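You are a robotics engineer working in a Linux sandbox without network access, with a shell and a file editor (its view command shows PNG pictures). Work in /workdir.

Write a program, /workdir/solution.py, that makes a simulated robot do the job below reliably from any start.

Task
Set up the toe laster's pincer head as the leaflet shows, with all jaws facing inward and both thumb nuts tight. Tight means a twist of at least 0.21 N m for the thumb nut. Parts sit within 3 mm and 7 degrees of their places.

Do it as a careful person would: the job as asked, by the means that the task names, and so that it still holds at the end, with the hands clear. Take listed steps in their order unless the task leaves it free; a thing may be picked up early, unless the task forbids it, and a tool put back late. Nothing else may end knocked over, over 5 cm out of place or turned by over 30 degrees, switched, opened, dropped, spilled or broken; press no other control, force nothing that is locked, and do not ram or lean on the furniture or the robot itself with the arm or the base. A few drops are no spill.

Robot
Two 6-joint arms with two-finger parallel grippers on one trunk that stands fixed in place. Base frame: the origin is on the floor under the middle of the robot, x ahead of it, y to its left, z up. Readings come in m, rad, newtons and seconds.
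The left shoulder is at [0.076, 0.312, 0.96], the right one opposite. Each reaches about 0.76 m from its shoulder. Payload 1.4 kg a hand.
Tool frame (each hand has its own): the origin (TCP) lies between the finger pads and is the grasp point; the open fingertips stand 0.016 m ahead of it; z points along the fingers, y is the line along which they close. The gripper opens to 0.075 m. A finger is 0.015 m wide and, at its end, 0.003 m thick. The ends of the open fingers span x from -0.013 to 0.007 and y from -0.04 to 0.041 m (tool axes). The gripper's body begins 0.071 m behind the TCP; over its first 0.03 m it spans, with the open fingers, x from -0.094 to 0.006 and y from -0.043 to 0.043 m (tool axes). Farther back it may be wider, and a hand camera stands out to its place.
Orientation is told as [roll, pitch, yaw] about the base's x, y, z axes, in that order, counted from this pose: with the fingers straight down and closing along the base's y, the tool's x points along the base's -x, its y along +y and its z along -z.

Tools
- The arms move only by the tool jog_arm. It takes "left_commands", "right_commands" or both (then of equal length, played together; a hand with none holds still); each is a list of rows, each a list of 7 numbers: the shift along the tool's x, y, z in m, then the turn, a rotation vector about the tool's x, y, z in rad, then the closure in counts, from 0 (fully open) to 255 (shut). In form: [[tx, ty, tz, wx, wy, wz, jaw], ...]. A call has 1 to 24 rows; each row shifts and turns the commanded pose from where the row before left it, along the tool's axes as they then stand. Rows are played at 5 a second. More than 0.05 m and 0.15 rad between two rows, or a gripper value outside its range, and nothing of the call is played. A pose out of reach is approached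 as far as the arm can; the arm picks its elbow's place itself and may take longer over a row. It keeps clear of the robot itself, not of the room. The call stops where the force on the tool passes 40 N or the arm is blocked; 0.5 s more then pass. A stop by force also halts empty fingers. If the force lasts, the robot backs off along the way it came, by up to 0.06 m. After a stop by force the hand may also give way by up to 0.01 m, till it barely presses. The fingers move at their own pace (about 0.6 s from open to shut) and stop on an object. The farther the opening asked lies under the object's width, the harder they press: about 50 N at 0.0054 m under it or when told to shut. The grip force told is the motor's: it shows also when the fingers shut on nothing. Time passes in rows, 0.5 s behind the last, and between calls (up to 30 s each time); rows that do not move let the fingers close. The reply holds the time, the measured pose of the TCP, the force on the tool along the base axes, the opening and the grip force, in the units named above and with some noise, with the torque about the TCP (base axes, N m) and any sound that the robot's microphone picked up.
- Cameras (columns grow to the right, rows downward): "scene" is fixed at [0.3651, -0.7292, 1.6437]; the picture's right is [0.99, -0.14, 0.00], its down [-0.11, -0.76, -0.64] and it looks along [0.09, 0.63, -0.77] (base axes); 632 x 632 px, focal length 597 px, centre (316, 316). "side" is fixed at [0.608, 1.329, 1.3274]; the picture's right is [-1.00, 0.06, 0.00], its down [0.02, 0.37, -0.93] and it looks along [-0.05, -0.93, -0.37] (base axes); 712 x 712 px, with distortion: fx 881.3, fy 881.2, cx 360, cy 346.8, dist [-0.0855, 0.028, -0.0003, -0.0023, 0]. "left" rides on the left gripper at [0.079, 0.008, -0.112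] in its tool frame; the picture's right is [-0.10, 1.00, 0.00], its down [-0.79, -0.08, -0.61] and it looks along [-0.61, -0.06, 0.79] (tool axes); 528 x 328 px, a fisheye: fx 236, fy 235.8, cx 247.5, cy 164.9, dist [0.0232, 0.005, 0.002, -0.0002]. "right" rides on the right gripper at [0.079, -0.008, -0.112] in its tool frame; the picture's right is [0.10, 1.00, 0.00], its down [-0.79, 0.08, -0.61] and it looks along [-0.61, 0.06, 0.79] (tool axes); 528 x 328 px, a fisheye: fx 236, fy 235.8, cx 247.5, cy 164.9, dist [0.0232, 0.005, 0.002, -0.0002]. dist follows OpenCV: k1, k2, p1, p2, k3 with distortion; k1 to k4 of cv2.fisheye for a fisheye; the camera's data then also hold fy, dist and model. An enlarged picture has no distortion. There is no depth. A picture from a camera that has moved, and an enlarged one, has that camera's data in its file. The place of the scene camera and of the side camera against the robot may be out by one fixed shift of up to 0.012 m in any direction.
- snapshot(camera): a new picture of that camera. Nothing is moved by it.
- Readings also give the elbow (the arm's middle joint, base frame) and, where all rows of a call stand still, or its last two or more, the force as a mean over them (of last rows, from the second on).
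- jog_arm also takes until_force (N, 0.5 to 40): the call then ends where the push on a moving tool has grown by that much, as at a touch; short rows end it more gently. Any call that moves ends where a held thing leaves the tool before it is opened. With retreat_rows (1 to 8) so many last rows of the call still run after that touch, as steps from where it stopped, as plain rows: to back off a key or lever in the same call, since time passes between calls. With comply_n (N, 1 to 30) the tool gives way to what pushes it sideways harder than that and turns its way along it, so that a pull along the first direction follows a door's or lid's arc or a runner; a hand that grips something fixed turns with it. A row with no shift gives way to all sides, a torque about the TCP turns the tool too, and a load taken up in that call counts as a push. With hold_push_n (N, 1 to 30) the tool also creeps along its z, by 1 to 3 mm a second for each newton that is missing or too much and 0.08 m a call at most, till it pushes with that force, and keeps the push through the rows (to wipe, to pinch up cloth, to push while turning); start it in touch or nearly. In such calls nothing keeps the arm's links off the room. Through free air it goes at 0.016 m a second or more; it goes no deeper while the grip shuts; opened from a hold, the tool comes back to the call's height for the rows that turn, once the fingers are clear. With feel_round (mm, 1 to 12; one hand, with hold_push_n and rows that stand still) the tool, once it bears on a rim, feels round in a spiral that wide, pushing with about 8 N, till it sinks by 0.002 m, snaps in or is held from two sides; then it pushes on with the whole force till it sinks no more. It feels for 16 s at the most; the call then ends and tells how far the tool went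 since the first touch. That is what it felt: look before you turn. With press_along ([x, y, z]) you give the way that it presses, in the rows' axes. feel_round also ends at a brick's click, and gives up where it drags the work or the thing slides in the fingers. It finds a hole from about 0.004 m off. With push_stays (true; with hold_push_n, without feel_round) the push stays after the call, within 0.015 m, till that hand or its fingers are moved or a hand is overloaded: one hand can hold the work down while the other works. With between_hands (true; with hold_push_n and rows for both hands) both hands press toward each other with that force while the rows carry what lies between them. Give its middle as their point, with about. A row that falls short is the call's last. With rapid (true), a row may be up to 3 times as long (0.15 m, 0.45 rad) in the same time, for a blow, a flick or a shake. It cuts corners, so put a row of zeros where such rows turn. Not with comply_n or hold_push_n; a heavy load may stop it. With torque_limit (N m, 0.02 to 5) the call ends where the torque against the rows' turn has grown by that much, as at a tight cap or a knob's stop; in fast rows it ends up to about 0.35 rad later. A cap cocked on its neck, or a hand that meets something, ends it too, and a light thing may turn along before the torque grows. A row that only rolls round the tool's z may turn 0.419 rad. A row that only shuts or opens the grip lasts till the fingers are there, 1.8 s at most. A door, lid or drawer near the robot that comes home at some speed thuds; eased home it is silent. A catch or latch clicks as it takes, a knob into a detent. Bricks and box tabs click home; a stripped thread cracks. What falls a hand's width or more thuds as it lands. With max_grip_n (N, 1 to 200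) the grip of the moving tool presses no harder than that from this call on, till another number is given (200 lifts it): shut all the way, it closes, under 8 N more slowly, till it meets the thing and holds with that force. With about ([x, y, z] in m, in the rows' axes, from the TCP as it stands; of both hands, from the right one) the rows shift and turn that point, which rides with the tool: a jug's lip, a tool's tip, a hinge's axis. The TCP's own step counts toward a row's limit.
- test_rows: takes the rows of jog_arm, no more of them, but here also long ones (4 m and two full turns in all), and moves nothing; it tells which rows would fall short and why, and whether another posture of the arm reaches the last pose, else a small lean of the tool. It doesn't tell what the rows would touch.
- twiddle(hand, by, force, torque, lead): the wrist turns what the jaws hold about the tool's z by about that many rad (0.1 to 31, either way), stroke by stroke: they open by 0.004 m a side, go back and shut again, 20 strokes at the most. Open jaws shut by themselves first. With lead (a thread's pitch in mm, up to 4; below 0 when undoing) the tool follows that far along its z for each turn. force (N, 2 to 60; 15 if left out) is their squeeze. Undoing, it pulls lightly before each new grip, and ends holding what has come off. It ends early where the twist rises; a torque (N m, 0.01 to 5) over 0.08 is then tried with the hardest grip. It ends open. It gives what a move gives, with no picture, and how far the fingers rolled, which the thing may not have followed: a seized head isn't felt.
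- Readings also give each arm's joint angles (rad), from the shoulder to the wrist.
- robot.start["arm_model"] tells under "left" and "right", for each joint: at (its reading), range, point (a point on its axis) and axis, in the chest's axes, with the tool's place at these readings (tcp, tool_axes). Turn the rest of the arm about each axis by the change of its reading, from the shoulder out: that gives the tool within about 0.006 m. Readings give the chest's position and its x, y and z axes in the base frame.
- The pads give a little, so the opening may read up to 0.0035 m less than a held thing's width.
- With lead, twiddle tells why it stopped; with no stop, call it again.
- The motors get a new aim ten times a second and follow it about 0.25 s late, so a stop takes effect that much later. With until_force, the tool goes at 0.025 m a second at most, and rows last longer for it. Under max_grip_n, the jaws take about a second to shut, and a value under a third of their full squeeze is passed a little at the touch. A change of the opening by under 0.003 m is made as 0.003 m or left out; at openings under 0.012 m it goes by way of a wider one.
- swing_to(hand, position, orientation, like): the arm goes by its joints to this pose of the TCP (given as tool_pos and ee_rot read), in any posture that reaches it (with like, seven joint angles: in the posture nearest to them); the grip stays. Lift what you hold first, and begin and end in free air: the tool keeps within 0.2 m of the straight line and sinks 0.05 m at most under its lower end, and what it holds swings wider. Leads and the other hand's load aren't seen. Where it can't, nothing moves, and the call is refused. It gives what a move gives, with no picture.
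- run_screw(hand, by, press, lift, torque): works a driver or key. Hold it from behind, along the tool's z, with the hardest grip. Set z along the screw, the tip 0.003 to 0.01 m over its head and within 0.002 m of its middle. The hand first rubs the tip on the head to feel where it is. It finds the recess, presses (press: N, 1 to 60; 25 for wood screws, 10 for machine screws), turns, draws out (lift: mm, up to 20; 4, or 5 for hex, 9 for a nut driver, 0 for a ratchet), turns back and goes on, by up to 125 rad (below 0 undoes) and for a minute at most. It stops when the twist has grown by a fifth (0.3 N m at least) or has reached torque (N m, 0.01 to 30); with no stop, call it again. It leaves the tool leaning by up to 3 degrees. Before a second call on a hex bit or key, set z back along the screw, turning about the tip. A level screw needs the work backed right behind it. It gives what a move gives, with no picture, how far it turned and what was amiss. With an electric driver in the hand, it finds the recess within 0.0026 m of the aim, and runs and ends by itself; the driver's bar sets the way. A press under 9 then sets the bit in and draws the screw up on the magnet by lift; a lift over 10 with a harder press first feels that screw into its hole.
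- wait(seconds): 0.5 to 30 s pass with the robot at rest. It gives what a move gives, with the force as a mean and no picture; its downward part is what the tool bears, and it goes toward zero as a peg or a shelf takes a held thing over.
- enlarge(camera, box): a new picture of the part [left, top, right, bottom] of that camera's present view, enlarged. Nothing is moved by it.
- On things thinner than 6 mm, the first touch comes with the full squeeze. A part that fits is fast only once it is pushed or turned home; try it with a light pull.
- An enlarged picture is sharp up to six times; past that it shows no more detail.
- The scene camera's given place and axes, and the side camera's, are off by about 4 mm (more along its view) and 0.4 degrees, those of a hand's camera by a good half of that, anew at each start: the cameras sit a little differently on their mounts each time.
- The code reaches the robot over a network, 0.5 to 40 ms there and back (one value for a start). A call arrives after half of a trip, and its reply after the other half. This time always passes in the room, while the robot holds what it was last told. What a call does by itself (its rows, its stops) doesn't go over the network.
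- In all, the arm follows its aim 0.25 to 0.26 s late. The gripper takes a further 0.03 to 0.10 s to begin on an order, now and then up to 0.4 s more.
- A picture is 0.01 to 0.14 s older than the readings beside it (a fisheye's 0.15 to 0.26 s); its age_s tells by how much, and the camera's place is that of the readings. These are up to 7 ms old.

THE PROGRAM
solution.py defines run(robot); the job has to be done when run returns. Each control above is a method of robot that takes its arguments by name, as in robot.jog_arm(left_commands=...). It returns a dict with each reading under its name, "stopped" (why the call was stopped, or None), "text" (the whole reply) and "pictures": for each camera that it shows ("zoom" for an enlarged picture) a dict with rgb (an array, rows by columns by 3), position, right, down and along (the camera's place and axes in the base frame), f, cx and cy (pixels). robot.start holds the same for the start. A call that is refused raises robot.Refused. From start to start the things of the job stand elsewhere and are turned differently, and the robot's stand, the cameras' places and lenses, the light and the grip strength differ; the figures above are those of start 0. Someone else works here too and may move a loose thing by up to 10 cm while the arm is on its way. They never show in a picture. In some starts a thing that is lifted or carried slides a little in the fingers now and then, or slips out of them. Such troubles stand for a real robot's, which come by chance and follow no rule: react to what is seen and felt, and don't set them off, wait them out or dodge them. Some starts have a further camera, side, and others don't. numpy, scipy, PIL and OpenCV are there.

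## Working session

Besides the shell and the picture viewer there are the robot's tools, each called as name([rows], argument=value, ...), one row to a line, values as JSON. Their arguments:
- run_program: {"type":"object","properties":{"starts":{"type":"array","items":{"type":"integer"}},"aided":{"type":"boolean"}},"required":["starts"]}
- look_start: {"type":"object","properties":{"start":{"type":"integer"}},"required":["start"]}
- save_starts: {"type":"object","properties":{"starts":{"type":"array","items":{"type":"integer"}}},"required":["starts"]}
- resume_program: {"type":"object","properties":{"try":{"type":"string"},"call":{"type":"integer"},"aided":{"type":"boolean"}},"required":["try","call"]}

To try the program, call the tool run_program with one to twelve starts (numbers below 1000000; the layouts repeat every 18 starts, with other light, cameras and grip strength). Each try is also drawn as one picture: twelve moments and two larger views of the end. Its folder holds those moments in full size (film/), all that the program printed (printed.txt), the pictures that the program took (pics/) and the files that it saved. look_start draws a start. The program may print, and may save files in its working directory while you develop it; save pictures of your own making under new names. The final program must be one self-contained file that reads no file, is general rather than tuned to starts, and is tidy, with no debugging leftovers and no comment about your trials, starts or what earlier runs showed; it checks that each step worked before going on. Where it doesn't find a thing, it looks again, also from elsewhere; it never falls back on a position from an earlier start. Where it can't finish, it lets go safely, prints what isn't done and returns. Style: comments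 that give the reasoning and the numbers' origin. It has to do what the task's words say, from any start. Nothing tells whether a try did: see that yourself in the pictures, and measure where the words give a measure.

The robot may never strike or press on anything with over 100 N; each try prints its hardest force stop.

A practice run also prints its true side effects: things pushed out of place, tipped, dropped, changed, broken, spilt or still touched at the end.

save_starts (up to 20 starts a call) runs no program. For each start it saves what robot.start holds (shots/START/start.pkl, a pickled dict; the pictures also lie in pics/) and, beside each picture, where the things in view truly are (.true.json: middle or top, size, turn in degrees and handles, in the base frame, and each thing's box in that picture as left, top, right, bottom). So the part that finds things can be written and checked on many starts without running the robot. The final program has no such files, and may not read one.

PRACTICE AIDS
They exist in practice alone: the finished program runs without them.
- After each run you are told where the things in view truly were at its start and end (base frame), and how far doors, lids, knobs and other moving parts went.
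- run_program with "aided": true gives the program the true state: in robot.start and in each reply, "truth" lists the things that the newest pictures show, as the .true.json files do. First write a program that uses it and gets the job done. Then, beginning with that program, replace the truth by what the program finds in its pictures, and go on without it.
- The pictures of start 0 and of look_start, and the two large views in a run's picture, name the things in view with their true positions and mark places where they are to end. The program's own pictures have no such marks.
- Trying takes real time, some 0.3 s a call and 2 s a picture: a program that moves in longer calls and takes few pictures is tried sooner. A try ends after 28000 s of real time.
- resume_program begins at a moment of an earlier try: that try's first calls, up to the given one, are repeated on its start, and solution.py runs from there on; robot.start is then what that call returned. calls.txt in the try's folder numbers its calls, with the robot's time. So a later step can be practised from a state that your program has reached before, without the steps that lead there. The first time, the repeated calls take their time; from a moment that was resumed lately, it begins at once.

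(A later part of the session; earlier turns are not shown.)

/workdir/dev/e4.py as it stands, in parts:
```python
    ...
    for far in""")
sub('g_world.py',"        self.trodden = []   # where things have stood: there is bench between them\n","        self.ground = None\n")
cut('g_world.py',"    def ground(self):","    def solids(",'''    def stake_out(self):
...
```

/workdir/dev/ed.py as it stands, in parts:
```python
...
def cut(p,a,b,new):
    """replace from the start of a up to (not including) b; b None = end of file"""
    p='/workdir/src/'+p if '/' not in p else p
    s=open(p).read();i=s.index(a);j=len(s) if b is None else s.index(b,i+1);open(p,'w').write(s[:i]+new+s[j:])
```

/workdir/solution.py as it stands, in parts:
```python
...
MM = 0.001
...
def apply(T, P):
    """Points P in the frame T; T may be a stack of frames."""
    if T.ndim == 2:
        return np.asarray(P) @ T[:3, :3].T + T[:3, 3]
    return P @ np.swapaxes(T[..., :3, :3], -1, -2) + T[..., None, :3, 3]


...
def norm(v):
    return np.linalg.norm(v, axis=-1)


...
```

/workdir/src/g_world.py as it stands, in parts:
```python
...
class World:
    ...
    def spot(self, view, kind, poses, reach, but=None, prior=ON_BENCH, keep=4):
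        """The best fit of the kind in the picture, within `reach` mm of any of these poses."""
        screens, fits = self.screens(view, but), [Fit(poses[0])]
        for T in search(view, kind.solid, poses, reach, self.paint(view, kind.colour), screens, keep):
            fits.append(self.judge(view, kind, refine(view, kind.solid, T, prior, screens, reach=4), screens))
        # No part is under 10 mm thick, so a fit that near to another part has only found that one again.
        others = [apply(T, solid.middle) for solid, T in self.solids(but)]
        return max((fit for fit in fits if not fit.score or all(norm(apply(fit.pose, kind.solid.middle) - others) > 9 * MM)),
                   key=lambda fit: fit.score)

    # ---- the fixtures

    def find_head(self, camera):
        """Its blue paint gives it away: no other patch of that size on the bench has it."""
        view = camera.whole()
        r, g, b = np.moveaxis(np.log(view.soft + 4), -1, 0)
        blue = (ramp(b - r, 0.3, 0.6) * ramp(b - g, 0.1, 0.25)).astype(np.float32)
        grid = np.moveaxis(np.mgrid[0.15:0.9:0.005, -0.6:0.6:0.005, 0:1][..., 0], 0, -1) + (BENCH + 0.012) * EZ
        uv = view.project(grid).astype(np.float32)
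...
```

run_program(starts=[388], aided=true)

```text
start 388: the program ran to its end; ended at 112 s after 79 calls; force stops 0; side effects: none; picture: runs/062_start388/film.png
truly, at the start (base frame, m): toe pincer middle [0.462, -0.257, 0.777], turned 64.0 degrees; corner pincer middle [0.543, 0.193, 0.777], turned 179.0 degrees; corner pincer middle [0.486, -0.323, 0.777], turned -55.0 degrees; side pincer middle [0.381, 0.279, 0.783], turned -99.0 degrees; side pincer middle [0.36, -0.359, 0.783], turned -66.0 degrees; side pincer middle [0.367, 0.188, 0.783], turned -99.0 degrees; side pincer middle [0.36, 0.143, 0.783], turned -99.0 degrees; insole pad middle [0.665, 0.064, 0.75], turned -171.0 degrees; last guide middle [0.375, -0.112, 0.759], turned 144.0 degrees; wiper plate middle [0.695, 0.287, 0.745], turned 100.0 degrees; wiper plate middle [0.563, -0.434, 0.745], turned 86.0 degrees; thumb nut middle [0.69, -0.161, 0.748], turned -18.0 degrees; thumb nut middle [0.606, -0.283, 0.748], turned 35.0 degrees; pincer holder middle [0.375, 0.21, 0.75], turned -99.0 degrees; pincer holder middle [0.386, -0.407, 0.75], turned -66.0 degrees
truly, at the end (base frame, m): toe pincer middle [0.462, -0.257, 0.777], turned 64.0 degrees; corner pincer middle [0.543, 0.193, 0.777], turned 179.0 degrees; corner pincer middle [0.486, -0.323, 0.777], turned -55.0 degrees; side pincer middle [0.381, 0.279, 0.783], turned -99.0 degrees; side pincer middle [0.36, -0.359, 0.783], turned -66.0 degrees; side pincer middle [0.367, 0.188, 0.783], turned -99.0 degrees; side pincer middle [0.36, 0.143, 0.783], turned -99.0 degrees; insole pad middle [0.665, 0.064, 0.75], turned -171.0 degrees; last guide middle [0.375, -0.112, 0.759], turned 144.0 degrees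; wiper plate middle [0.695, 0.287, 0.745], turned 100.0 degrees; wiper plate middle [0.563, -0.434, 0.745], turned 86.0 degrees; thumb nut middle [0.69, -0.161, 0.748], turned -18.0 degrees; thumb nut middle [0.606, -0.283, 0.748], turned 35.0 degrees
```

```bash
cd /workdir; cp final_061.py solution.py; for d in runs/062*; do echo == $d; grep -E "scan|\+ |Setback|Error|END" $d/o.txt | cut -c1-150 | tail -40; done
```

```text
== runs/062_start388
  scan scene v001 #74 t95 r112 missing ['side pincer']
    + pincer holder [384 -410 740]y24 
    + pincer holder [372 207 740]y171 
    + wiper plate [489 -473 750]y167T180 
    + wiper plate [765 255 740]y-170 
    + insole pad [661 66 740]y-81 
    + toe pincer [455 -258 740]y-26 
    + corner pincer [487 -323 740]y-145 
    + thumb nut [603 -286 740]y-2 
    + thumb nut [686 -164 740]y-3 
    + corner pincer [540 186 740]y89 
    + last guide [372 -115 740]y-127 
    + side pincer [361 -360 746]y-156 
    + side pincer [383 276 745]y171 
    + side pincer [368 184 746]y171 v002 s0.43 m0.52 f0.48 n437
  scan left v003 #77 t108 r117 missing []
    + side pincer [362 139 747]y172 v004 s0.70 m0.75 f0.72 n242
END #79 t112
```

```bash
cd /workdir/dev; python3 - <<'E'
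from ed import *
cut('g_world.py','''        # No part is under 10 mm thick''','''    # ---- the fixtures''','''        # No part is under 10 mm thick, so a fit that near to another part has only found that one again.
        others = [t for t in self.things if t.kind.grips and t not in [but] + [arm.load for arm in self.arms]]
        fits[1:] = [fit for fit in fits[1:] if all(norm(apply(fit.pose, kind.solid.middle) - t.middle) > 9 * MM for t in others)]
        return max(fits, key=lambda fit: fit.score)

''')
E
python3 dead.py; python3 build.py >/dev/null; python3 build.py final; cp ../solution.py ../final_063.py; rm -rf ../src_063; cp -r ../src ../src_063; python3 -c "
import ast;ast.parse(open('/workdir/solution.py').read())"; awk 'length>130' ../solution.py | wc -l; sed -n '/def spot/,/the fixtures/p' ../solution.py
```

```text
never read: ['_', '__init__']
unused in hover {'head'}
unused in goes_in {'head'}
long lines []
0
    def spot(self, view, kind, poses, reach, but=None, prior=ON_BENCH, keep=4):
        """The best fit of the kind in the picture, within `reach` mm of any of these poses."""
        screens, fits = self.screens(view, but), [Fit(poses[0])]
        for T in search(view, kind.solid, poses, reach, self.paint(view, kind.colour), screens, keep):
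            fits.append(self.judge(view, kind, refine(view, kind.solid, T, prior, screens, reach=4), screens))
        # No part is under 10 mm thick, so a fit that near to another part has only found that one again.
        others = [t for t in self.things if t.kind.grips and t not in [but] + [arm.load for arm in self.arms]]
        fits[1:] = [fit for fit in fits[1:] if all(norm(apply(fit.pose, kind.solid.middle) - t.middle) > 9 * MM for t in others)]
        return max(fits, key=lambda fit: fit.score)

    # ---- the fixtures
```

run_program(starts=[396,402,403,406,409])

```text
start 396: the program ran to its end; ended at 1852 s after 1192 calls; force stops 0; side effects: none; picture: runs/063_start396/film.png
truly, at the start (base frame, m): toe pincer middle [0.388, -0.402, 0.777], turned 126.0 degrees; corner pincer middle [0.544, 0.252, 0.777], turned 136.0 degrees; corner pincer middle [0.473, -0.481, 0.777], turned -93.0 degrees; side pincer middle [0.423, 0.332, 0.783], turned -99.0 degrees; side pincer middle [0.458, -0.225, 0.783], turned -94.0 degrees; side pincer middle [0.408, 0.241, 0.783], turned -99.0 degrees; side pincer middle [0.401, 0.196, 0.783], turned -99.0 degrees; insole pad middle [0.422, 0.058, 0.75], turned -10.0 degrees; last guide middle [0.41, -0.112, 0.759], turned -101.0 degrees; wiper plate middle [0.674, 0.415, 0.745], turned 38.0 degrees; wiper plate middle [0.651, -0.369, 0.745], turned 51.0 degrees; thumb nut middle [0.598, 0.1, 0.748], turned -54.0 degrees; thumb nut middle [0.624, -0.226, 0.748], turned -2.0 degrees; pincer holder middle [0.417, 0.263, 0.75], turned -99.0 degrees; pincer holder middle [0.459, -0.28, 0.75], turned -94.0 degrees
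truly, at the end (base frame, m): toe pincer middle [0.649, -0.05, 0.789], turned -90.0 degrees; corner pincer middle [0.632, -0.084, 0.789], turned -137.0 degrees; corner pincer middle [0.632, -0.015, 0.789], turned -43.0 degrees; side pincer middle [0.554, 0.003, 0.789], turned 10.0 degrees; side pincer middle [0.596, 0.003, 0.789], turned -13.0 degrees; side pincer middle [0.554, -0.104, 0.789], turned 171.0 degrees; side pincer middle [0.595, -0.103, 0.789], turned -167.0 degrees; insole pad middle [0.585, -0.05, 0.8], turned -90.0 degrees; last guide middle [0.49, -0.05, 0.799], turned -90.0 degrees; wiper plate middle [0.614, 0.02, 0.833], turned -90.0 degrees; wiper plate middle [0.615, -0.12, 0.833], turned 90.0 degrees; thumb nut middle [0.547, -0.162, 0.846], turned -166.0 degrees; thumb nut middle [0.547, 0.062, 0.846], turned -13.0 degrees
Setback: the fingers missed the thumb nut.
Setback: the thumb nut lies otherwise than was thought.
Setback: the fingers missed the thumb nut.
The head is set up and both thumb nuts are tight.

start 402: the program ran to its end; ended at 1623 s after 911 calls; force stops 0; side effects: none; picture: runs/063_start402/film.png
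truly, at the start (base frame, m): toe pincer middle [0.431, -0.367, 0.777], turned -175.0 degrees; corner pincer middle [0.62, 0.032, 0.777], turned -117.0 degrees; corner pincer middle [0.521, -0.361, 0.777], turned -93.0 degrees; side pincer middle [0.342, 0.239, 0.783], turned -75.0 degrees; side pincer middle [0.33, -0.369, 0.783], turned -93.0 degrees; side pincer middle [0.365, 0.15, 0.783], turned -75.0 degrees; side pincer middle [0.377, 0.106, 0.783], turned -75.0 degrees; insole pad middle [0.469, 0.011, 0.75], turned 88.0 degrees; last guide middle [0.429, -0.617, 0.759], turned -88.0 degrees; wiper plate middle [0.6, 0.178, 0.745], turned -173.0 degrees; wiper plate middle [0.522, -0.498, 0.745], turned 88.0 degrees; thumb nut middle [0.687, -0.097, 0.748], turned -123.0 degrees; thumb nut middle [0.341, -0.141, 0.748], turned -38.0 degrees; pincer holder middle [0.364, 0.174, 0.75], turned -75.0 degrees; pincer holder middle [0.332, -0.425, 0.75], turned -93.0 degrees
truly, at the end (base frame, m): toe pincer middle [0.548, -0.15, 0.789], turned -90.0 degrees; corner pincer middle [0.532, -0.184, 0.789], turned -136.0 degrees; corner pincer middle [0.532, -0.116, 0.789], turned -43.0 degrees; side pincer middle [0.454, -0.204, 0.789], turned 169.0 degrees; side pincer middle [0.495, -0.097, 0.789], turned -13.0 degrees; side pincer middle [0.454, -0.096, 0.789], turned 10.0 degrees; side pincer middle [0.496, -0.203, 0.789], turned -167.0 degrees; insole pad middle [0.485, -0.15, 0.8], turned -90.0 degrees; last guide middle [0.39, -0.15, 0.799], turned -89.0 degrees; wiper plate middle [0.515, -0.08, 0.833], turned -90.0 degrees; wiper plate middle [0.515, -0.22, 0.833], turned 90.0 degrees; thumb nut middle [0.447, -0.038, 0.846], turned -49.0 degrees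; thumb nut middle [0.447, -0.262, 0.846], turned -42.0 degrees; pincer holder middle [0.332, -0.425, 0.75], turned -93.0 degrees
Setback: the right arm was held up.
The head is set up and both thumb nuts are tight.

start 403: the program ran to its end; ended at 2459 s after 1408 calls; force stops 0; side effects: none; picture: runs/063_start403/film.png
truly, at the start (base frame, m): toe pincer middle [0.604, -0.353, 0.777], turned 80.0 degrees; corner pincer middle [0.477, 0.107, 0.777], turned -45.0 degrees; corner pincer middle [0.299, -0.454, 0.76], turned 166.0 degrees; side pincer middle [0.306, 0.201, 0.783], turned -92.0 degrees; side pincer middle [0.288, -0.298, 0.783], turned -74.0 degrees; side pincer middle [0.303, 0.109, 0.783], turned -92.0 degrees; side pincer middle [0.301, 0.063, 0.783], turned -92.0 degrees; insole pad middle [0.584, 0.1, 0.75], turned -2.0 degrees; last guide middle [0.636, -0.21, 0.759], turned 67.0 degrees; wiper plate middle [0.383, 0.399, 0.745], turned 100.0 degrees; wiper plate middle [0.542, -0.443, 0.745], turned 84.0 degrees; thumb nut middle [0.283, -0.075, 0.748], turned -60.0 degrees; thumb nut middle [0.628, -0.116, 0.748], turned -86.0 degrees; pincer holder middle [0.308, 0.132, 0.75], turned -92.0 degrees; pincer holder middle [0.307, -0.35, 0.75], turned -74.0 degrees
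truly, at the end (base frame, m): toe pincer middle [0.499, -0.1, 0.789], turned -90.0 degrees; corner pincer middle [0.482, -0.066, 0.789], turned -43.0 degrees; corner pincer middle [0.482, -0.135, 0.789], turned -138.0 degrees; side pincer middle [0.404, -0.154, 0.789], turned 170.0 degrees; side pincer middle [0.446, -0.153, 0.789], turned -167.0 degrees; side pincer middle [0.445, -0.047, 0.789], turned -13.0 degrees; side pincer middle [0.405, -0.046, 0.789], turned 10.0 degrees; insole pad middle [0.435, -0.1, 0.8], turned -90.0 degrees; last guide middle [0.34, -0.1, 0.799], turned -90.0 degrees; wiper plate middle [0.466, -0.029, 0.833], turned -89.0 degrees; wiper plate middle [0.465, -0.17, 0.833], turned 90.0 degrees; thumb nut middle [0.397, 0.012, 0.846], turned 165.0 degrees; thumb nut middle [0.397, -0.212, 0.846], turned -101.0 degrees
Setback: the corner pincer did not come up.
Setback: the right arm was held up.
Setback: the side pincer has slid too far in the fingers.
Setback: the side pincer lies otherwise than was thought.
Setback: the fingers missed the side pincer.
Setback: the side pincer is not where it was.
Setback: the wiper plate is not where it was.
Setback: the right arm was held up.
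Setback: no grip takes the thumb nut to its place.
Setback: the thumb nut did not go along with the fingertip.
The head is set up and both thumb nuts are tight.

start 406: the program ran to its end; ended at 2235 s after 1250 calls; force stops 0; side effects: none; picture: runs/063_start406/film.png
truly, at the start (base frame, m): toe pincer middle [0.462, -0.257, 0.777], turned 64.0 degrees; corner pincer middle [0.543, 0.193, 0.777], turned 179.0 degrees; corner pincer middle [0.486, -0.323, 0.777], turned -55.0 degrees; side pincer middle [0.381, 0.279, 0.783], turned -99.0 degrees; side pincer middle [0.36, -0.359, 0.783], turned -66.0 degrees; side pincer middle [0.367, 0.188, 0.783], turned -99.0 degrees; side pincer middle [0.36, 0.143, 0.783], turned -99.0 degrees; insole pad middle [0.665, 0.064, 0.75], turned -171.0 degrees; last guide middle [0.375, -0.112, 0.759], turned 144.0 degrees; wiper plate middle [0.695, 0.287, 0.745], turned 100.0 degrees; wiper plate middle [0.563, -0.434, 0.745], turned 86.0 degrees; thumb nut middle [0.69, -0.161, 0.748], turned -18.0 degrees; thumb nut middle [0.606, -0.283, 0.748], turned 35.0 degrees; pincer holder middle [0.375, 0.21, 0.75], turned -99.0 degrees; pincer holder middle [0.386, -0.407, 0.75], turned -66.0 degrees
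truly, at the end (base frame, m): toe pincer middle [0.599, -0.1, 0.789], turned -90.0 degrees; corner pincer middle [0.582, -0.135, 0.789], turned -137.0 degrees; corner pincer middle [0.582, -0.065, 0.789], turned -42.0 degrees; side pincer middle [0.504, -0.046, 0.789], turned 11.0 degrees; side pincer middle [0.546, -0.047, 0.789], turned -13.0 degrees; side pincer middle [0.505, -0.154, 0.789], turned 169.0 degrees; side pincer middle [0.546, -0.153, 0.789], turned -167.0 degrees; insole pad middle [0.535, -0.1, 0.8], turned -94.0 degrees; last guide middle [0.44, -0.1, 0.799], turned -90.0 degrees; wiper plate middle [0.565, -0.03, 0.833], turned -90.0 degrees; wiper plate middle [0.566, -0.171, 0.833], turned 90.0 degrees; thumb nut middle [0.497, -0.212, 0.846], turned -42.0 degrees; thumb nut middle [0.497, 0.012, 0.846], turned 25.0 degrees
Setback: the insole pad did not go along with the fingertip.
Setback: the wiper plate lies otherwise than was thought.
The head is set up and both thumb nuts are tight.

start 409: the program ran to its end; ended at 1665 s after 952 calls; force stops 0; side effects: none; picture: runs/063_start409/film.png
truly, at the start (base frame, m): toe pincer middle [0.598, -0.357, 0.749], turned 158.0 degrees; corner pincer middle [0.241, 0.312, 0.777], turned 106.0 degrees; corner pincer middle [0.217, -0.132, 0.777], turned 172.0 degrees; side pincer middle [0.258, 0.205, 0.783], turned -110.0 degrees; side pincer middle [0.272, -0.279, 0.783], turned -76.0 degrees; side pincer middle [0.225, 0.119, 0.783], turned -110.0 degrees; side pincer middle [0.209, 0.076, 0.783], turned -110.0 degrees; insole pad middle [0.422, 0.131, 0.75], turned -67.0 degrees; last guide middle [0.539, -0.208, 0.759], turned 25.0 degrees; wiper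 plate middle [0.538, 0.289, 0.745], turned 50.0 degrees; wiper plate middle [0.507, -0.39, 0.745], turned 119.0 degrees; thumb nut middle [0.245, -0.053, 0.748], turned -55.0 degrees; thumb nut middle [0.417, -0.209, 0.748], turned 11.0 degrees; pincer holder middle [0.238, 0.139, 0.75], turned -110.0 degrees; pincer holder middle [0.29, -0.331, 0.75], turned -76.0 degrees
truly, at the end (base frame, m): toe pincer middle [0.448, -0.05, 0.789], turned -90.0 degrees; corner pincer middle [0.432, -0.084, 0.789], turned -137.0 degrees; corner pincer middle [0.432, -0.016, 0.789], turned -43.0 degrees; side pincer middle [0.355, -0.104, 0.789], turned 170.0 degrees; side pincer middle [0.396, 0.003, 0.789], turned -13.0 degrees; side pincer middle [0.396, -0.103, 0.789], turned -167.0 degrees; side pincer middle [0.355, 0.004, 0.789], turned 11.0 degrees; insole pad middle [0.385, -0.05, 0.8], turned -90.0 degrees; last guide middle [0.29, -0.05, 0.799], turned -90.0 degrees; wiper plate middle [0.416, 0.02, 0.833], turned -90.0 degrees; wiper plate middle [0.415, -0.12, 0.833], turned 90.0 degrees; thumb nut middle [0.347, 0.062, 0.846], turned -132.0 degrees; thumb nut middle [0.347, -0.162, 0.846], turned 171.0 degrees; pincer holder middle [0.289, -0.331, 0.75], turned -76.0 degrees
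Setback: the last guide is not where it was.
The head is set up and both thumb nuts are tight.
```

```bash
cd /workdir; cmp solution.py final_063.py && echo same; ls runs | tail -6
```

```text
same
062_start388
063_start396
063_start402
063_start403
063_start406
063_start409
```

run_program(starts=[400,405,407,411,398])

```text
start 400: the program ran to its end; ended at 1447 s after 842 calls; force stops 0; side effects: none; picture: runs/064_start400/film.png
truly, at the start (base frame, m): toe pincer middle [0.243, -0.545, 0.777], turned 136.0 degrees; corner pincer middle [0.264, 0.114, 0.777], turned -132.0 degrees; corner pincer middle [0.213, -0.148, 0.777], turned 88.0 degrees; side pincer middle [0.336, 0.26, 0.783], turned -90.0 degrees; side pincer middle [0.256, -0.339, 0.783], turned -81.0 degrees; side pincer middle [0.337, 0.168, 0.783], turned -90.0 degrees; side pincer middle [0.337, 0.122, 0.783], turned -90.0 degrees; insole pad middle [0.418, 0.012, 0.75], turned 116.0 degrees; last guide middle [0.527, -0.331, 0.759], turned 103.0 degrees; wiper plate middle [0.583, 0.152, 0.745], turned -135.0 degrees; wiper plate middle [0.465, -0.502, 0.745], turned 79.0 degrees; thumb nut middle [0.57, -0.146, 0.748], turned 10.0 degrees; thumb nut middle [0.191, -0.48, 0.748], turned 0.0 degrees; pincer holder middle [0.269, -0.393, 0.75], turned -81.0 degrees; pincer holder middle [0.341, 0.191, 0.75], turned -90.0 degrees
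truly, at the end (base frame, m): toe pincer middle [0.449, -0.15, 0.789], turned -90.0 degrees; corner pincer middle [0.432, -0.115, 0.789], turned -43.0 degrees; corner pincer middle [0.432, -0.184, 0.789], turned -138.0 degrees; side pincer middle [0.354, -0.204, 0.789], turned 168.0 degrees; side pincer middle [0.395, -0.097, 0.789], turned -13.0 degrees; side pincer middle [0.355, -0.096, 0.789], turned 10.0 degrees; side pincer middle [0.396, -0.203, 0.789], turned -167.0 degrees; insole pad middle [0.385, -0.15, 0.8], turned -90.0 degrees; last guide middle [0.29, -0.15, 0.799], turned -90.0 degrees; wiper plate middle [0.416, -0.08, 0.833], turned -90.0 degrees; wiper plate middle [0.415, -0.221, 0.833], turned 89.0 degrees; thumb nut middle [0.347, -0.262, 0.846], turned -160.0 degrees; thumb nut middle [0.347, -0.038, 0.846], turned -67.0 degrees; pincer holder middle [0.268, -0.393, 0.75], turned -81.0 degrees
Setback: the thumb nut lies otherwise than was thought.
Setback: the thumb nut lies otherwise than was thought.
The head is set up and both thumb nuts are tight.

start 405: the program ran to its end; ended at 1467 s after 830 calls; force stops 0; side effects: none; picture: runs/064_start405/film.png
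truly, at the start (base frame, m): toe pincer middle [0.326, -0.299, 0.777], turned 164.0 degrees; corner pincer middle [0.241, 0.298, 0.777], turned -45.0 degrees; corner pincer middle [0.187, -0.43, 0.777], turned 130.0 degrees; side pincer middle [0.274, 0.238, 0.783], turned -96.0 degrees; side pincer middle [0.248, -0.31, 0.783], turned -88.0 degrees; side pincer middle [0.265, 0.146, 0.783], turned -96.0 degrees; side pincer middle [0.26, 0.101, 0.783], turned -96.0 degrees; insole pad middle [0.428, 0.099, 0.75], turned 60.0 degrees; last guide middle [0.642, -0.273, 0.759], turned -61.0 degrees; wiper plate middle [0.424, 0.215, 0.745], turned -91.0 degrees; wiper plate middle [0.488, -0.454, 0.745], turned 117.0 degrees; thumb nut middle [0.53, 0.325, 0.748], turned 25.0 degrees; thumb nut middle [0.492, -0.319, 0.748], turned 87.0 degrees; pincer holder middle [0.255, -0.365, 0.75], turned -88.0 degrees; pincer holder middle [0.272, 0.169, 0.75], turned -96.0 degrees
truly, at the end (base frame, m): toe pincer middle [0.449, -0.1, 0.789], turned -90.0 degrees; corner pincer middle [0.432, -0.065, 0.789], turned -43.0 degrees; corner pincer middle [0.432, -0.134, 0.789], turned -137.0 degrees; side pincer middle [0.354, -0.154, 0.789], turned 169.0 degrees; side pincer middle [0.396, -0.047, 0.789], turned -13.0 degrees; side pincer middle [0.354, -0.046, 0.789], turned 10.0 degrees; side pincer middle [0.396, -0.153, 0.789], turned -167.0 degrees; insole pad middle [0.385, -0.1, 0.8], turned -90.0 degrees; last guide middle [0.29, -0.1, 0.799], turned -90.0 degrees; wiper plate middle [0.415, -0.03, 0.833], turned -90.0 degrees; wiper plate middle [0.415, -0.17, 0.833], turned 90.0 degrees; thumb nut middle [0.347, 0.012, 0.846], turned -6.0 degrees; thumb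 nut middle [0.347, -0.212, 0.846], turned 77.0 degrees; pincer holder middle [0.256, -0.365, 0.75], turned -88.0 degrees
The head is set up and both thumb nuts are tight.

start 407: the program ran to its end; ended at 1609 s after 943 calls; force stops 0; side effects: none; picture: runs/064_start407/film.png
truly, at the start (base frame, m): toe pincer middle [0.238, -0.145, 0.777], turned -144.0 degrees; corner pincer middle [0.184, 0.035, 0.777], turned 43.0 degrees; corner pincer middle [0.323, -0.497, 0.777], turned 37.0 degrees; side pincer middle [0.212, 0.261, 0.783], turned -83.0 degrees; side pincer middle [0.243, -0.266, 0.783], turned -82.0 degrees; side pincer middle [0.223, 0.169, 0.783], turned -83.0 degrees; side pincer middle [0.229, 0.124, 0.783], turned -83.0 degrees; insole pad middle [0.4, 0.387, 0.75], turned 156.0 degrees; last guide middle [0.449, -0.217, 0.759], turned -118.0 degrees; wiper plate middle [0.385, 0.163, 0.745], turned 107.0 degrees; wiper plate middle [0.42, -0.377, 0.745], turned 90.0 degrees; thumb nut middle [0.568, -0.093, 0.748], turned 70.0 degrees; thumb nut middle [0.568, -0.201, 0.748], turned 132.0 degrees; pincer holder middle [0.225, 0.193, 0.75], turned -83.0 degrees; pincer holder middle [0.254, -0.32, 0.75], turned -82.0 degrees
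truly, at the end (base frame, m): toe pincer middle [0.449, -0.05, 0.789], turned -90.0 degrees; corner pincer middle [0.432, -0.085, 0.789], turned -137.0 degrees; corner pincer middle [0.432, -0.016, 0.789], turned -42.0 degrees; side pincer middle [0.355, -0.104, 0.789], turned 170.0 degrees; side pincer middle [0.396, 0.003, 0.789], turned -13.0 degrees; side pincer middle [0.355, 0.004, 0.789], turned 10.0 degrees; side pincer middle [0.395, -0.103, 0.789], turned -167.0 degrees; insole pad middle [0.385, -0.05, 0.8], turned -90.0 degrees; last guide middle [0.29, -0.05, 0.799], turned -90.0 degrees; wiper plate middle [0.415, 0.02, 0.833], turned -90.0 degrees; wiper plate middle [0.415, -0.121, 0.833], turned 90.0 degrees; thumb nut middle [0.347, -0.162, 0.846], turned -109.0 degrees; thumb nut middle [0.347, 0.062, 0.846], turned 21.0 degrees; pincer holder middle [0.254, -0.32, 0.75], turned -82.0 degrees; pincer holder middle [0.225, 0.192, 0.75], turned -83.0 degrees
Setback: the side pincer did not come up.
Setback: the left arm was held up.
The head is set up and both thumb nuts are tight.

start 411: the program ran to its end; ended at 1675 s after 947 calls; force stops 0; side effects: none; picture: runs/064_start411/film.png
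truly, at the start (base frame, m): toe pincer middle [0.324, -0.213, 0.777], turned 167.0 degrees; corner pincer middle [0.365, 0.317, 0.777], turned -100.0 degrees; corner pincer middle [0.236, -0.462, 0.777], turned -48.0 degrees; side pincer middle [0.26, 0.4, 0.783], turned -87.0 degrees; side pincer middle [0.245, -0.22, 0.783], turned -90.0 degrees; side pincer middle [0.265, 0.308, 0.783], turned -87.0 degrees; side pincer middle [0.268, 0.262, 0.783], turned -87.0 degrees; insole pad middle [0.489, 0.252, 0.75], turned 90.0 degrees; last guide middle [0.477, -0.225, 0.759], turned 104.0 degrees; wiper plate middle [0.55, 0.391, 0.745], turned 175.0 degrees; wiper plate middle [0.433, -0.352, 0.745], turned 86.0 degrees; thumb nut middle [0.565, 0.104, 0.748], turned -53.0 degrees; thumb nut middle [0.244, -0.096, 0.748], turned -153.0 degrees; pincer holder middle [0.25, -0.275, 0.75], turned -90.0 degrees; pincer holder middle [0.268, 0.331, 0.75], turned -87.0 degrees; leaflet middle [0.734, -0.098, 0.873], turned -81.0 degrees
truly, at the end (base frame, m): toe pincer middle [0.448, 0.0, 0.789], turned -90.0 degrees; corner pincer middle [0.432, 0.034, 0.789], turned -42.0 degrees; corner pincer middle [0.432, -0.034, 0.789], turned -138.0 degrees; side pincer middle [0.354, -0.054, 0.789], turned 171.0 degrees; side pincer middle [0.395, 0.053, 0.789], turned -14.0 degrees; side pincer middle [0.355, 0.054, 0.789], turned 11.0 degrees; side pincer middle [0.395, -0.053, 0.789], turned -166.0 degrees; insole pad middle [0.385, 0.0, 0.8], turned -90.0 degrees; last guide middle [0.29, 0.0, 0.799], turned -90.0 degrees; wiper plate middle [0.415, 0.07, 0.833], turned -90.0 degrees; wiper plate middle [0.415, -0.07, 0.833], turned 90.0 degrees; thumb nut middle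 [0.347, -0.112, 0.846], turned -96.0 degrees; thumb nut middle [0.347, 0.112, 0.846], turned -25.0 degrees; pincer holder middle [0.268, 0.331, 0.75], turned -87.0 degrees; pincer holder middle [0.249, -0.276, 0.75], turned -89.0 degrees
Setback: the toe pincer did not come up.
Setback: the side pincer did not come up.
The head is set up and both thumb nuts are tight.

start 398: the program ran to its end; ended at 1601 s after 1024 calls; force stops 0; side effects: none; picture: runs/064_start398/film.png
truly, at the start (base frame, m): toe pincer middle [0.569, -0.534, 0.777], turned 112.0 degrees; corner pincer middle [0.602, 0.08, 0.777], turned -134.0 degrees; corner pincer middle [0.29, -0.235, 0.777], turned 66.0 degrees; side pincer middle [0.352, 0.215, 0.783], turned -101.0 degrees; side pincer middle [0.379, -0.336, 0.783], turned -97.0 degrees; side pincer middle [0.334, 0.125, 0.783], turned -101.0 degrees; side pincer middle [0.325, 0.08, 0.783], turned -101.0 degrees; insole pad middle [0.45, 0.099, 0.75], turned -155.0 degrees; last guide middle [0.475, -0.29, 0.759], turned -4.0 degrees; wiper plate middle [0.513, 0.276, 0.745], turned -86.0 degrees; wiper plate middle [0.524, -0.418, 0.745], turned 89.0 degrees; thumb nut middle [0.669, 0.101, 0.748], turned 101.0 degrees; thumb nut middle [0.331, -0.118, 0.748], turned -131.0 degrees; pincer holder middle [0.376, -0.391, 0.75], turned -97.0 degrees; pincer holder middle [0.343, 0.147, 0.75], turned -101.0 degrees
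truly, at the end (base frame, m): toe pincer middle [0.548, -0.1, 0.789], turned -90.0 degrees; corner pincer middle [0.532, -0.134, 0.789], turned -138.0 degrees; corner pincer middle [0.532, -0.065, 0.789], turned -43.0 degrees; side pincer middle [0.455, -0.154, 0.789], turned 169.0 degrees; side pincer middle [0.496, -0.048, 0.789], turned -13.0 degrees; side pincer middle [0.455, -0.046, 0.789], turned 10.0 degrees; side pincer middle [0.495, -0.153, 0.789], turned -167.0 degrees; insole pad middle [0.485, -0.1, 0.8], turned -93.0 degrees; last guide middle [0.39, -0.1, 0.799], turned -90.0 degrees; wiper plate middle [0.515, -0.03, 0.833], turned -90.0 degrees; wiper plate middle [0.515, -0.17, 0.833], turned 90.0 degrees; thumb nut middle [0.447, -0.212, 0.846], turned 27.0 degrees; thumb nut middle [0.447, 0.012, 0.846], turned -115.0 degrees; pincer holder middle [0.375, -0.391, 0.75], turned -96.0 degrees
The head is set up and both thumb nuts are tight.
```

```bash
cd /workdir && cmp solution.py final_063.py && echo same && python3 -m py_compile solution.py && wc -l solution.py && grep -nE '#.*\b(trial|trials|tried|earlier run|start [0-9]+|starts|debug|TODO)\b' solution.py | head -20; grep -nE 'open\(|pickle|np\.load|imread|imwrite|truth' solution.py | head; ls runs | tail -12
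```

```text
same
2566 solution.py
684:        self.trying, self.failures = None, []               # tool poses: the one now tried, and those that failed
1940:        self.freed = Counter()      # for each kind: how often it was tried to free one ahead of its turn
061_start388
062_start388
063_start396
063_start402
063_start403
063_start406
063_start409
064_start398
064_start400
064_start405
064_start407
064_start411
```

View /workdir/runs/064_start398/film.png

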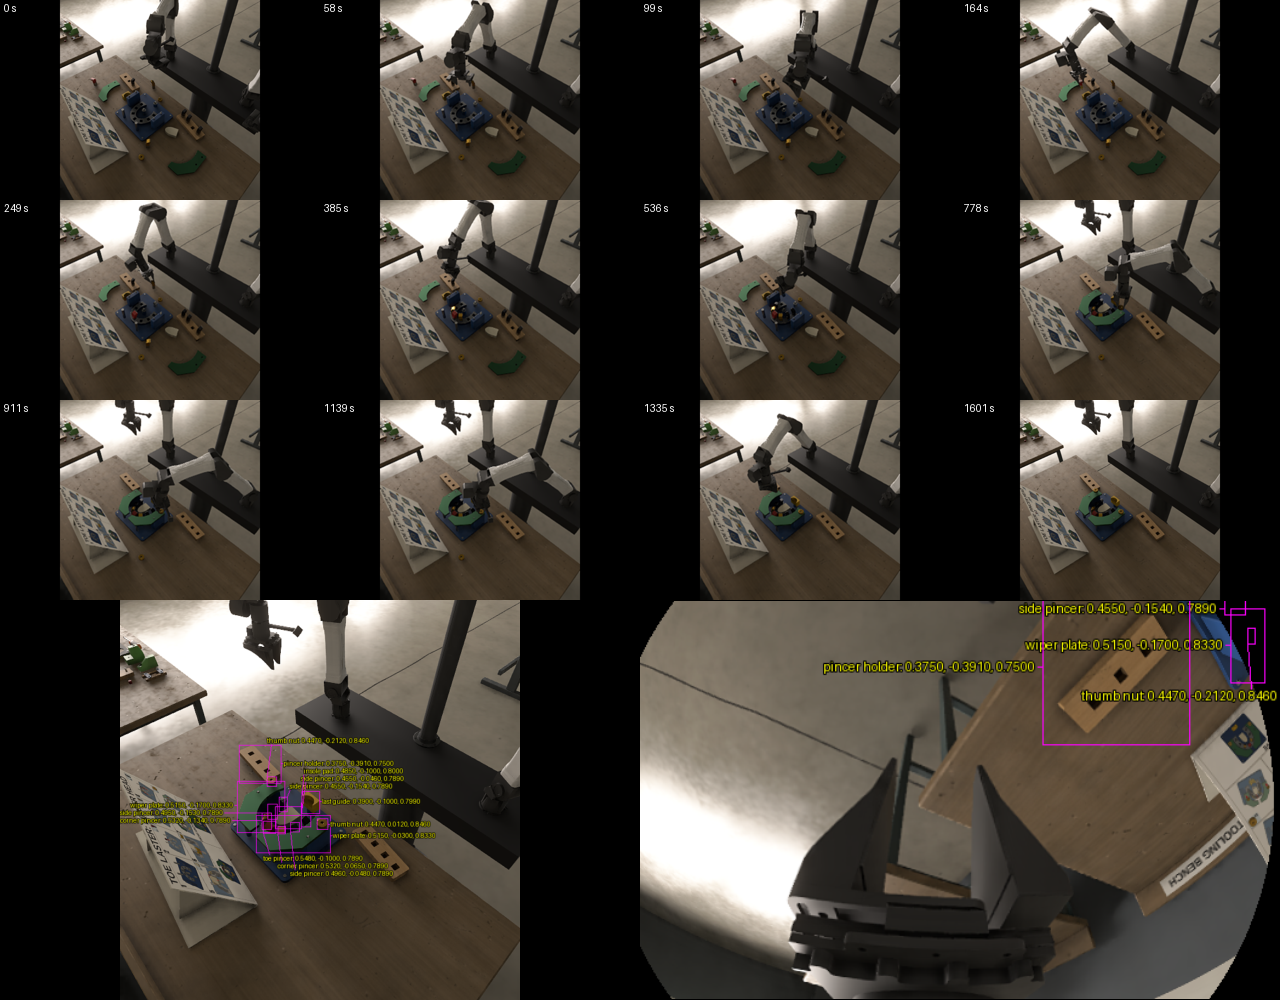

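```bash
cd /workdir && TZ=UTC stat -c '%y %n' solution.py final_063.py runs/06[0-4]_*/printed.txt
```

```text
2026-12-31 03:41:11.384780247 +0000 solution.py
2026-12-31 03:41:11.393044094 +0000 final_063.py
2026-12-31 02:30:33.513145957 +0000 runs/060_start352/printed.txt
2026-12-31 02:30:33.624865352 +0000 runs/060_start366/printed.txt
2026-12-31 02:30:33.323245481 +0000 runs/060_start370/printed.txt
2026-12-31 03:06:08.112955382 +0000 runs/061_start372/printed.txt
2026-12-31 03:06:18.668955827 +0000 runs/061_start374/printed.txt
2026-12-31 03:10:04.340965345 +0000 runs/061_start376/printed.txt
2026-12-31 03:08:18.519763305 +0000 runs/061_start377/printed.txt
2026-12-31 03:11:50.052969804 +0000 runs/061_start387/printed.txt
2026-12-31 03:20:45.132992373 +0000 runs/061_start388/printed.txt
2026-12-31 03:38:32.845444071 +0000 runs/062_start388/printed.txt
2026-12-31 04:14:35.301166549 +0000 runs/063_start396/printed.txt
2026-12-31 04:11:26.865120668 +0000 runs/063_start402/printed.txt
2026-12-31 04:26:15.021158129 +0000 runs/063_start403/printed.txt
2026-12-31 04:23:35.185151387 +0000 runs/063_start406/printed.txt
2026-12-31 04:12:16.753122772 +0000 runs/063_start409/printed.txt
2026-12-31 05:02:59.885251126 +0000 runs/064_start398/printed.txt
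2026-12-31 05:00:15.189906368 +0000 runs/064_start400/printed.txt
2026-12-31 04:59:31.041242318 +0000 runs/064_start405/printed.txt
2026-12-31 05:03:01.757251205 +0000 runs/064_start407/printed.txt
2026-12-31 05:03:21.050053926 +0000 runs/064_start411/printed.txt
```

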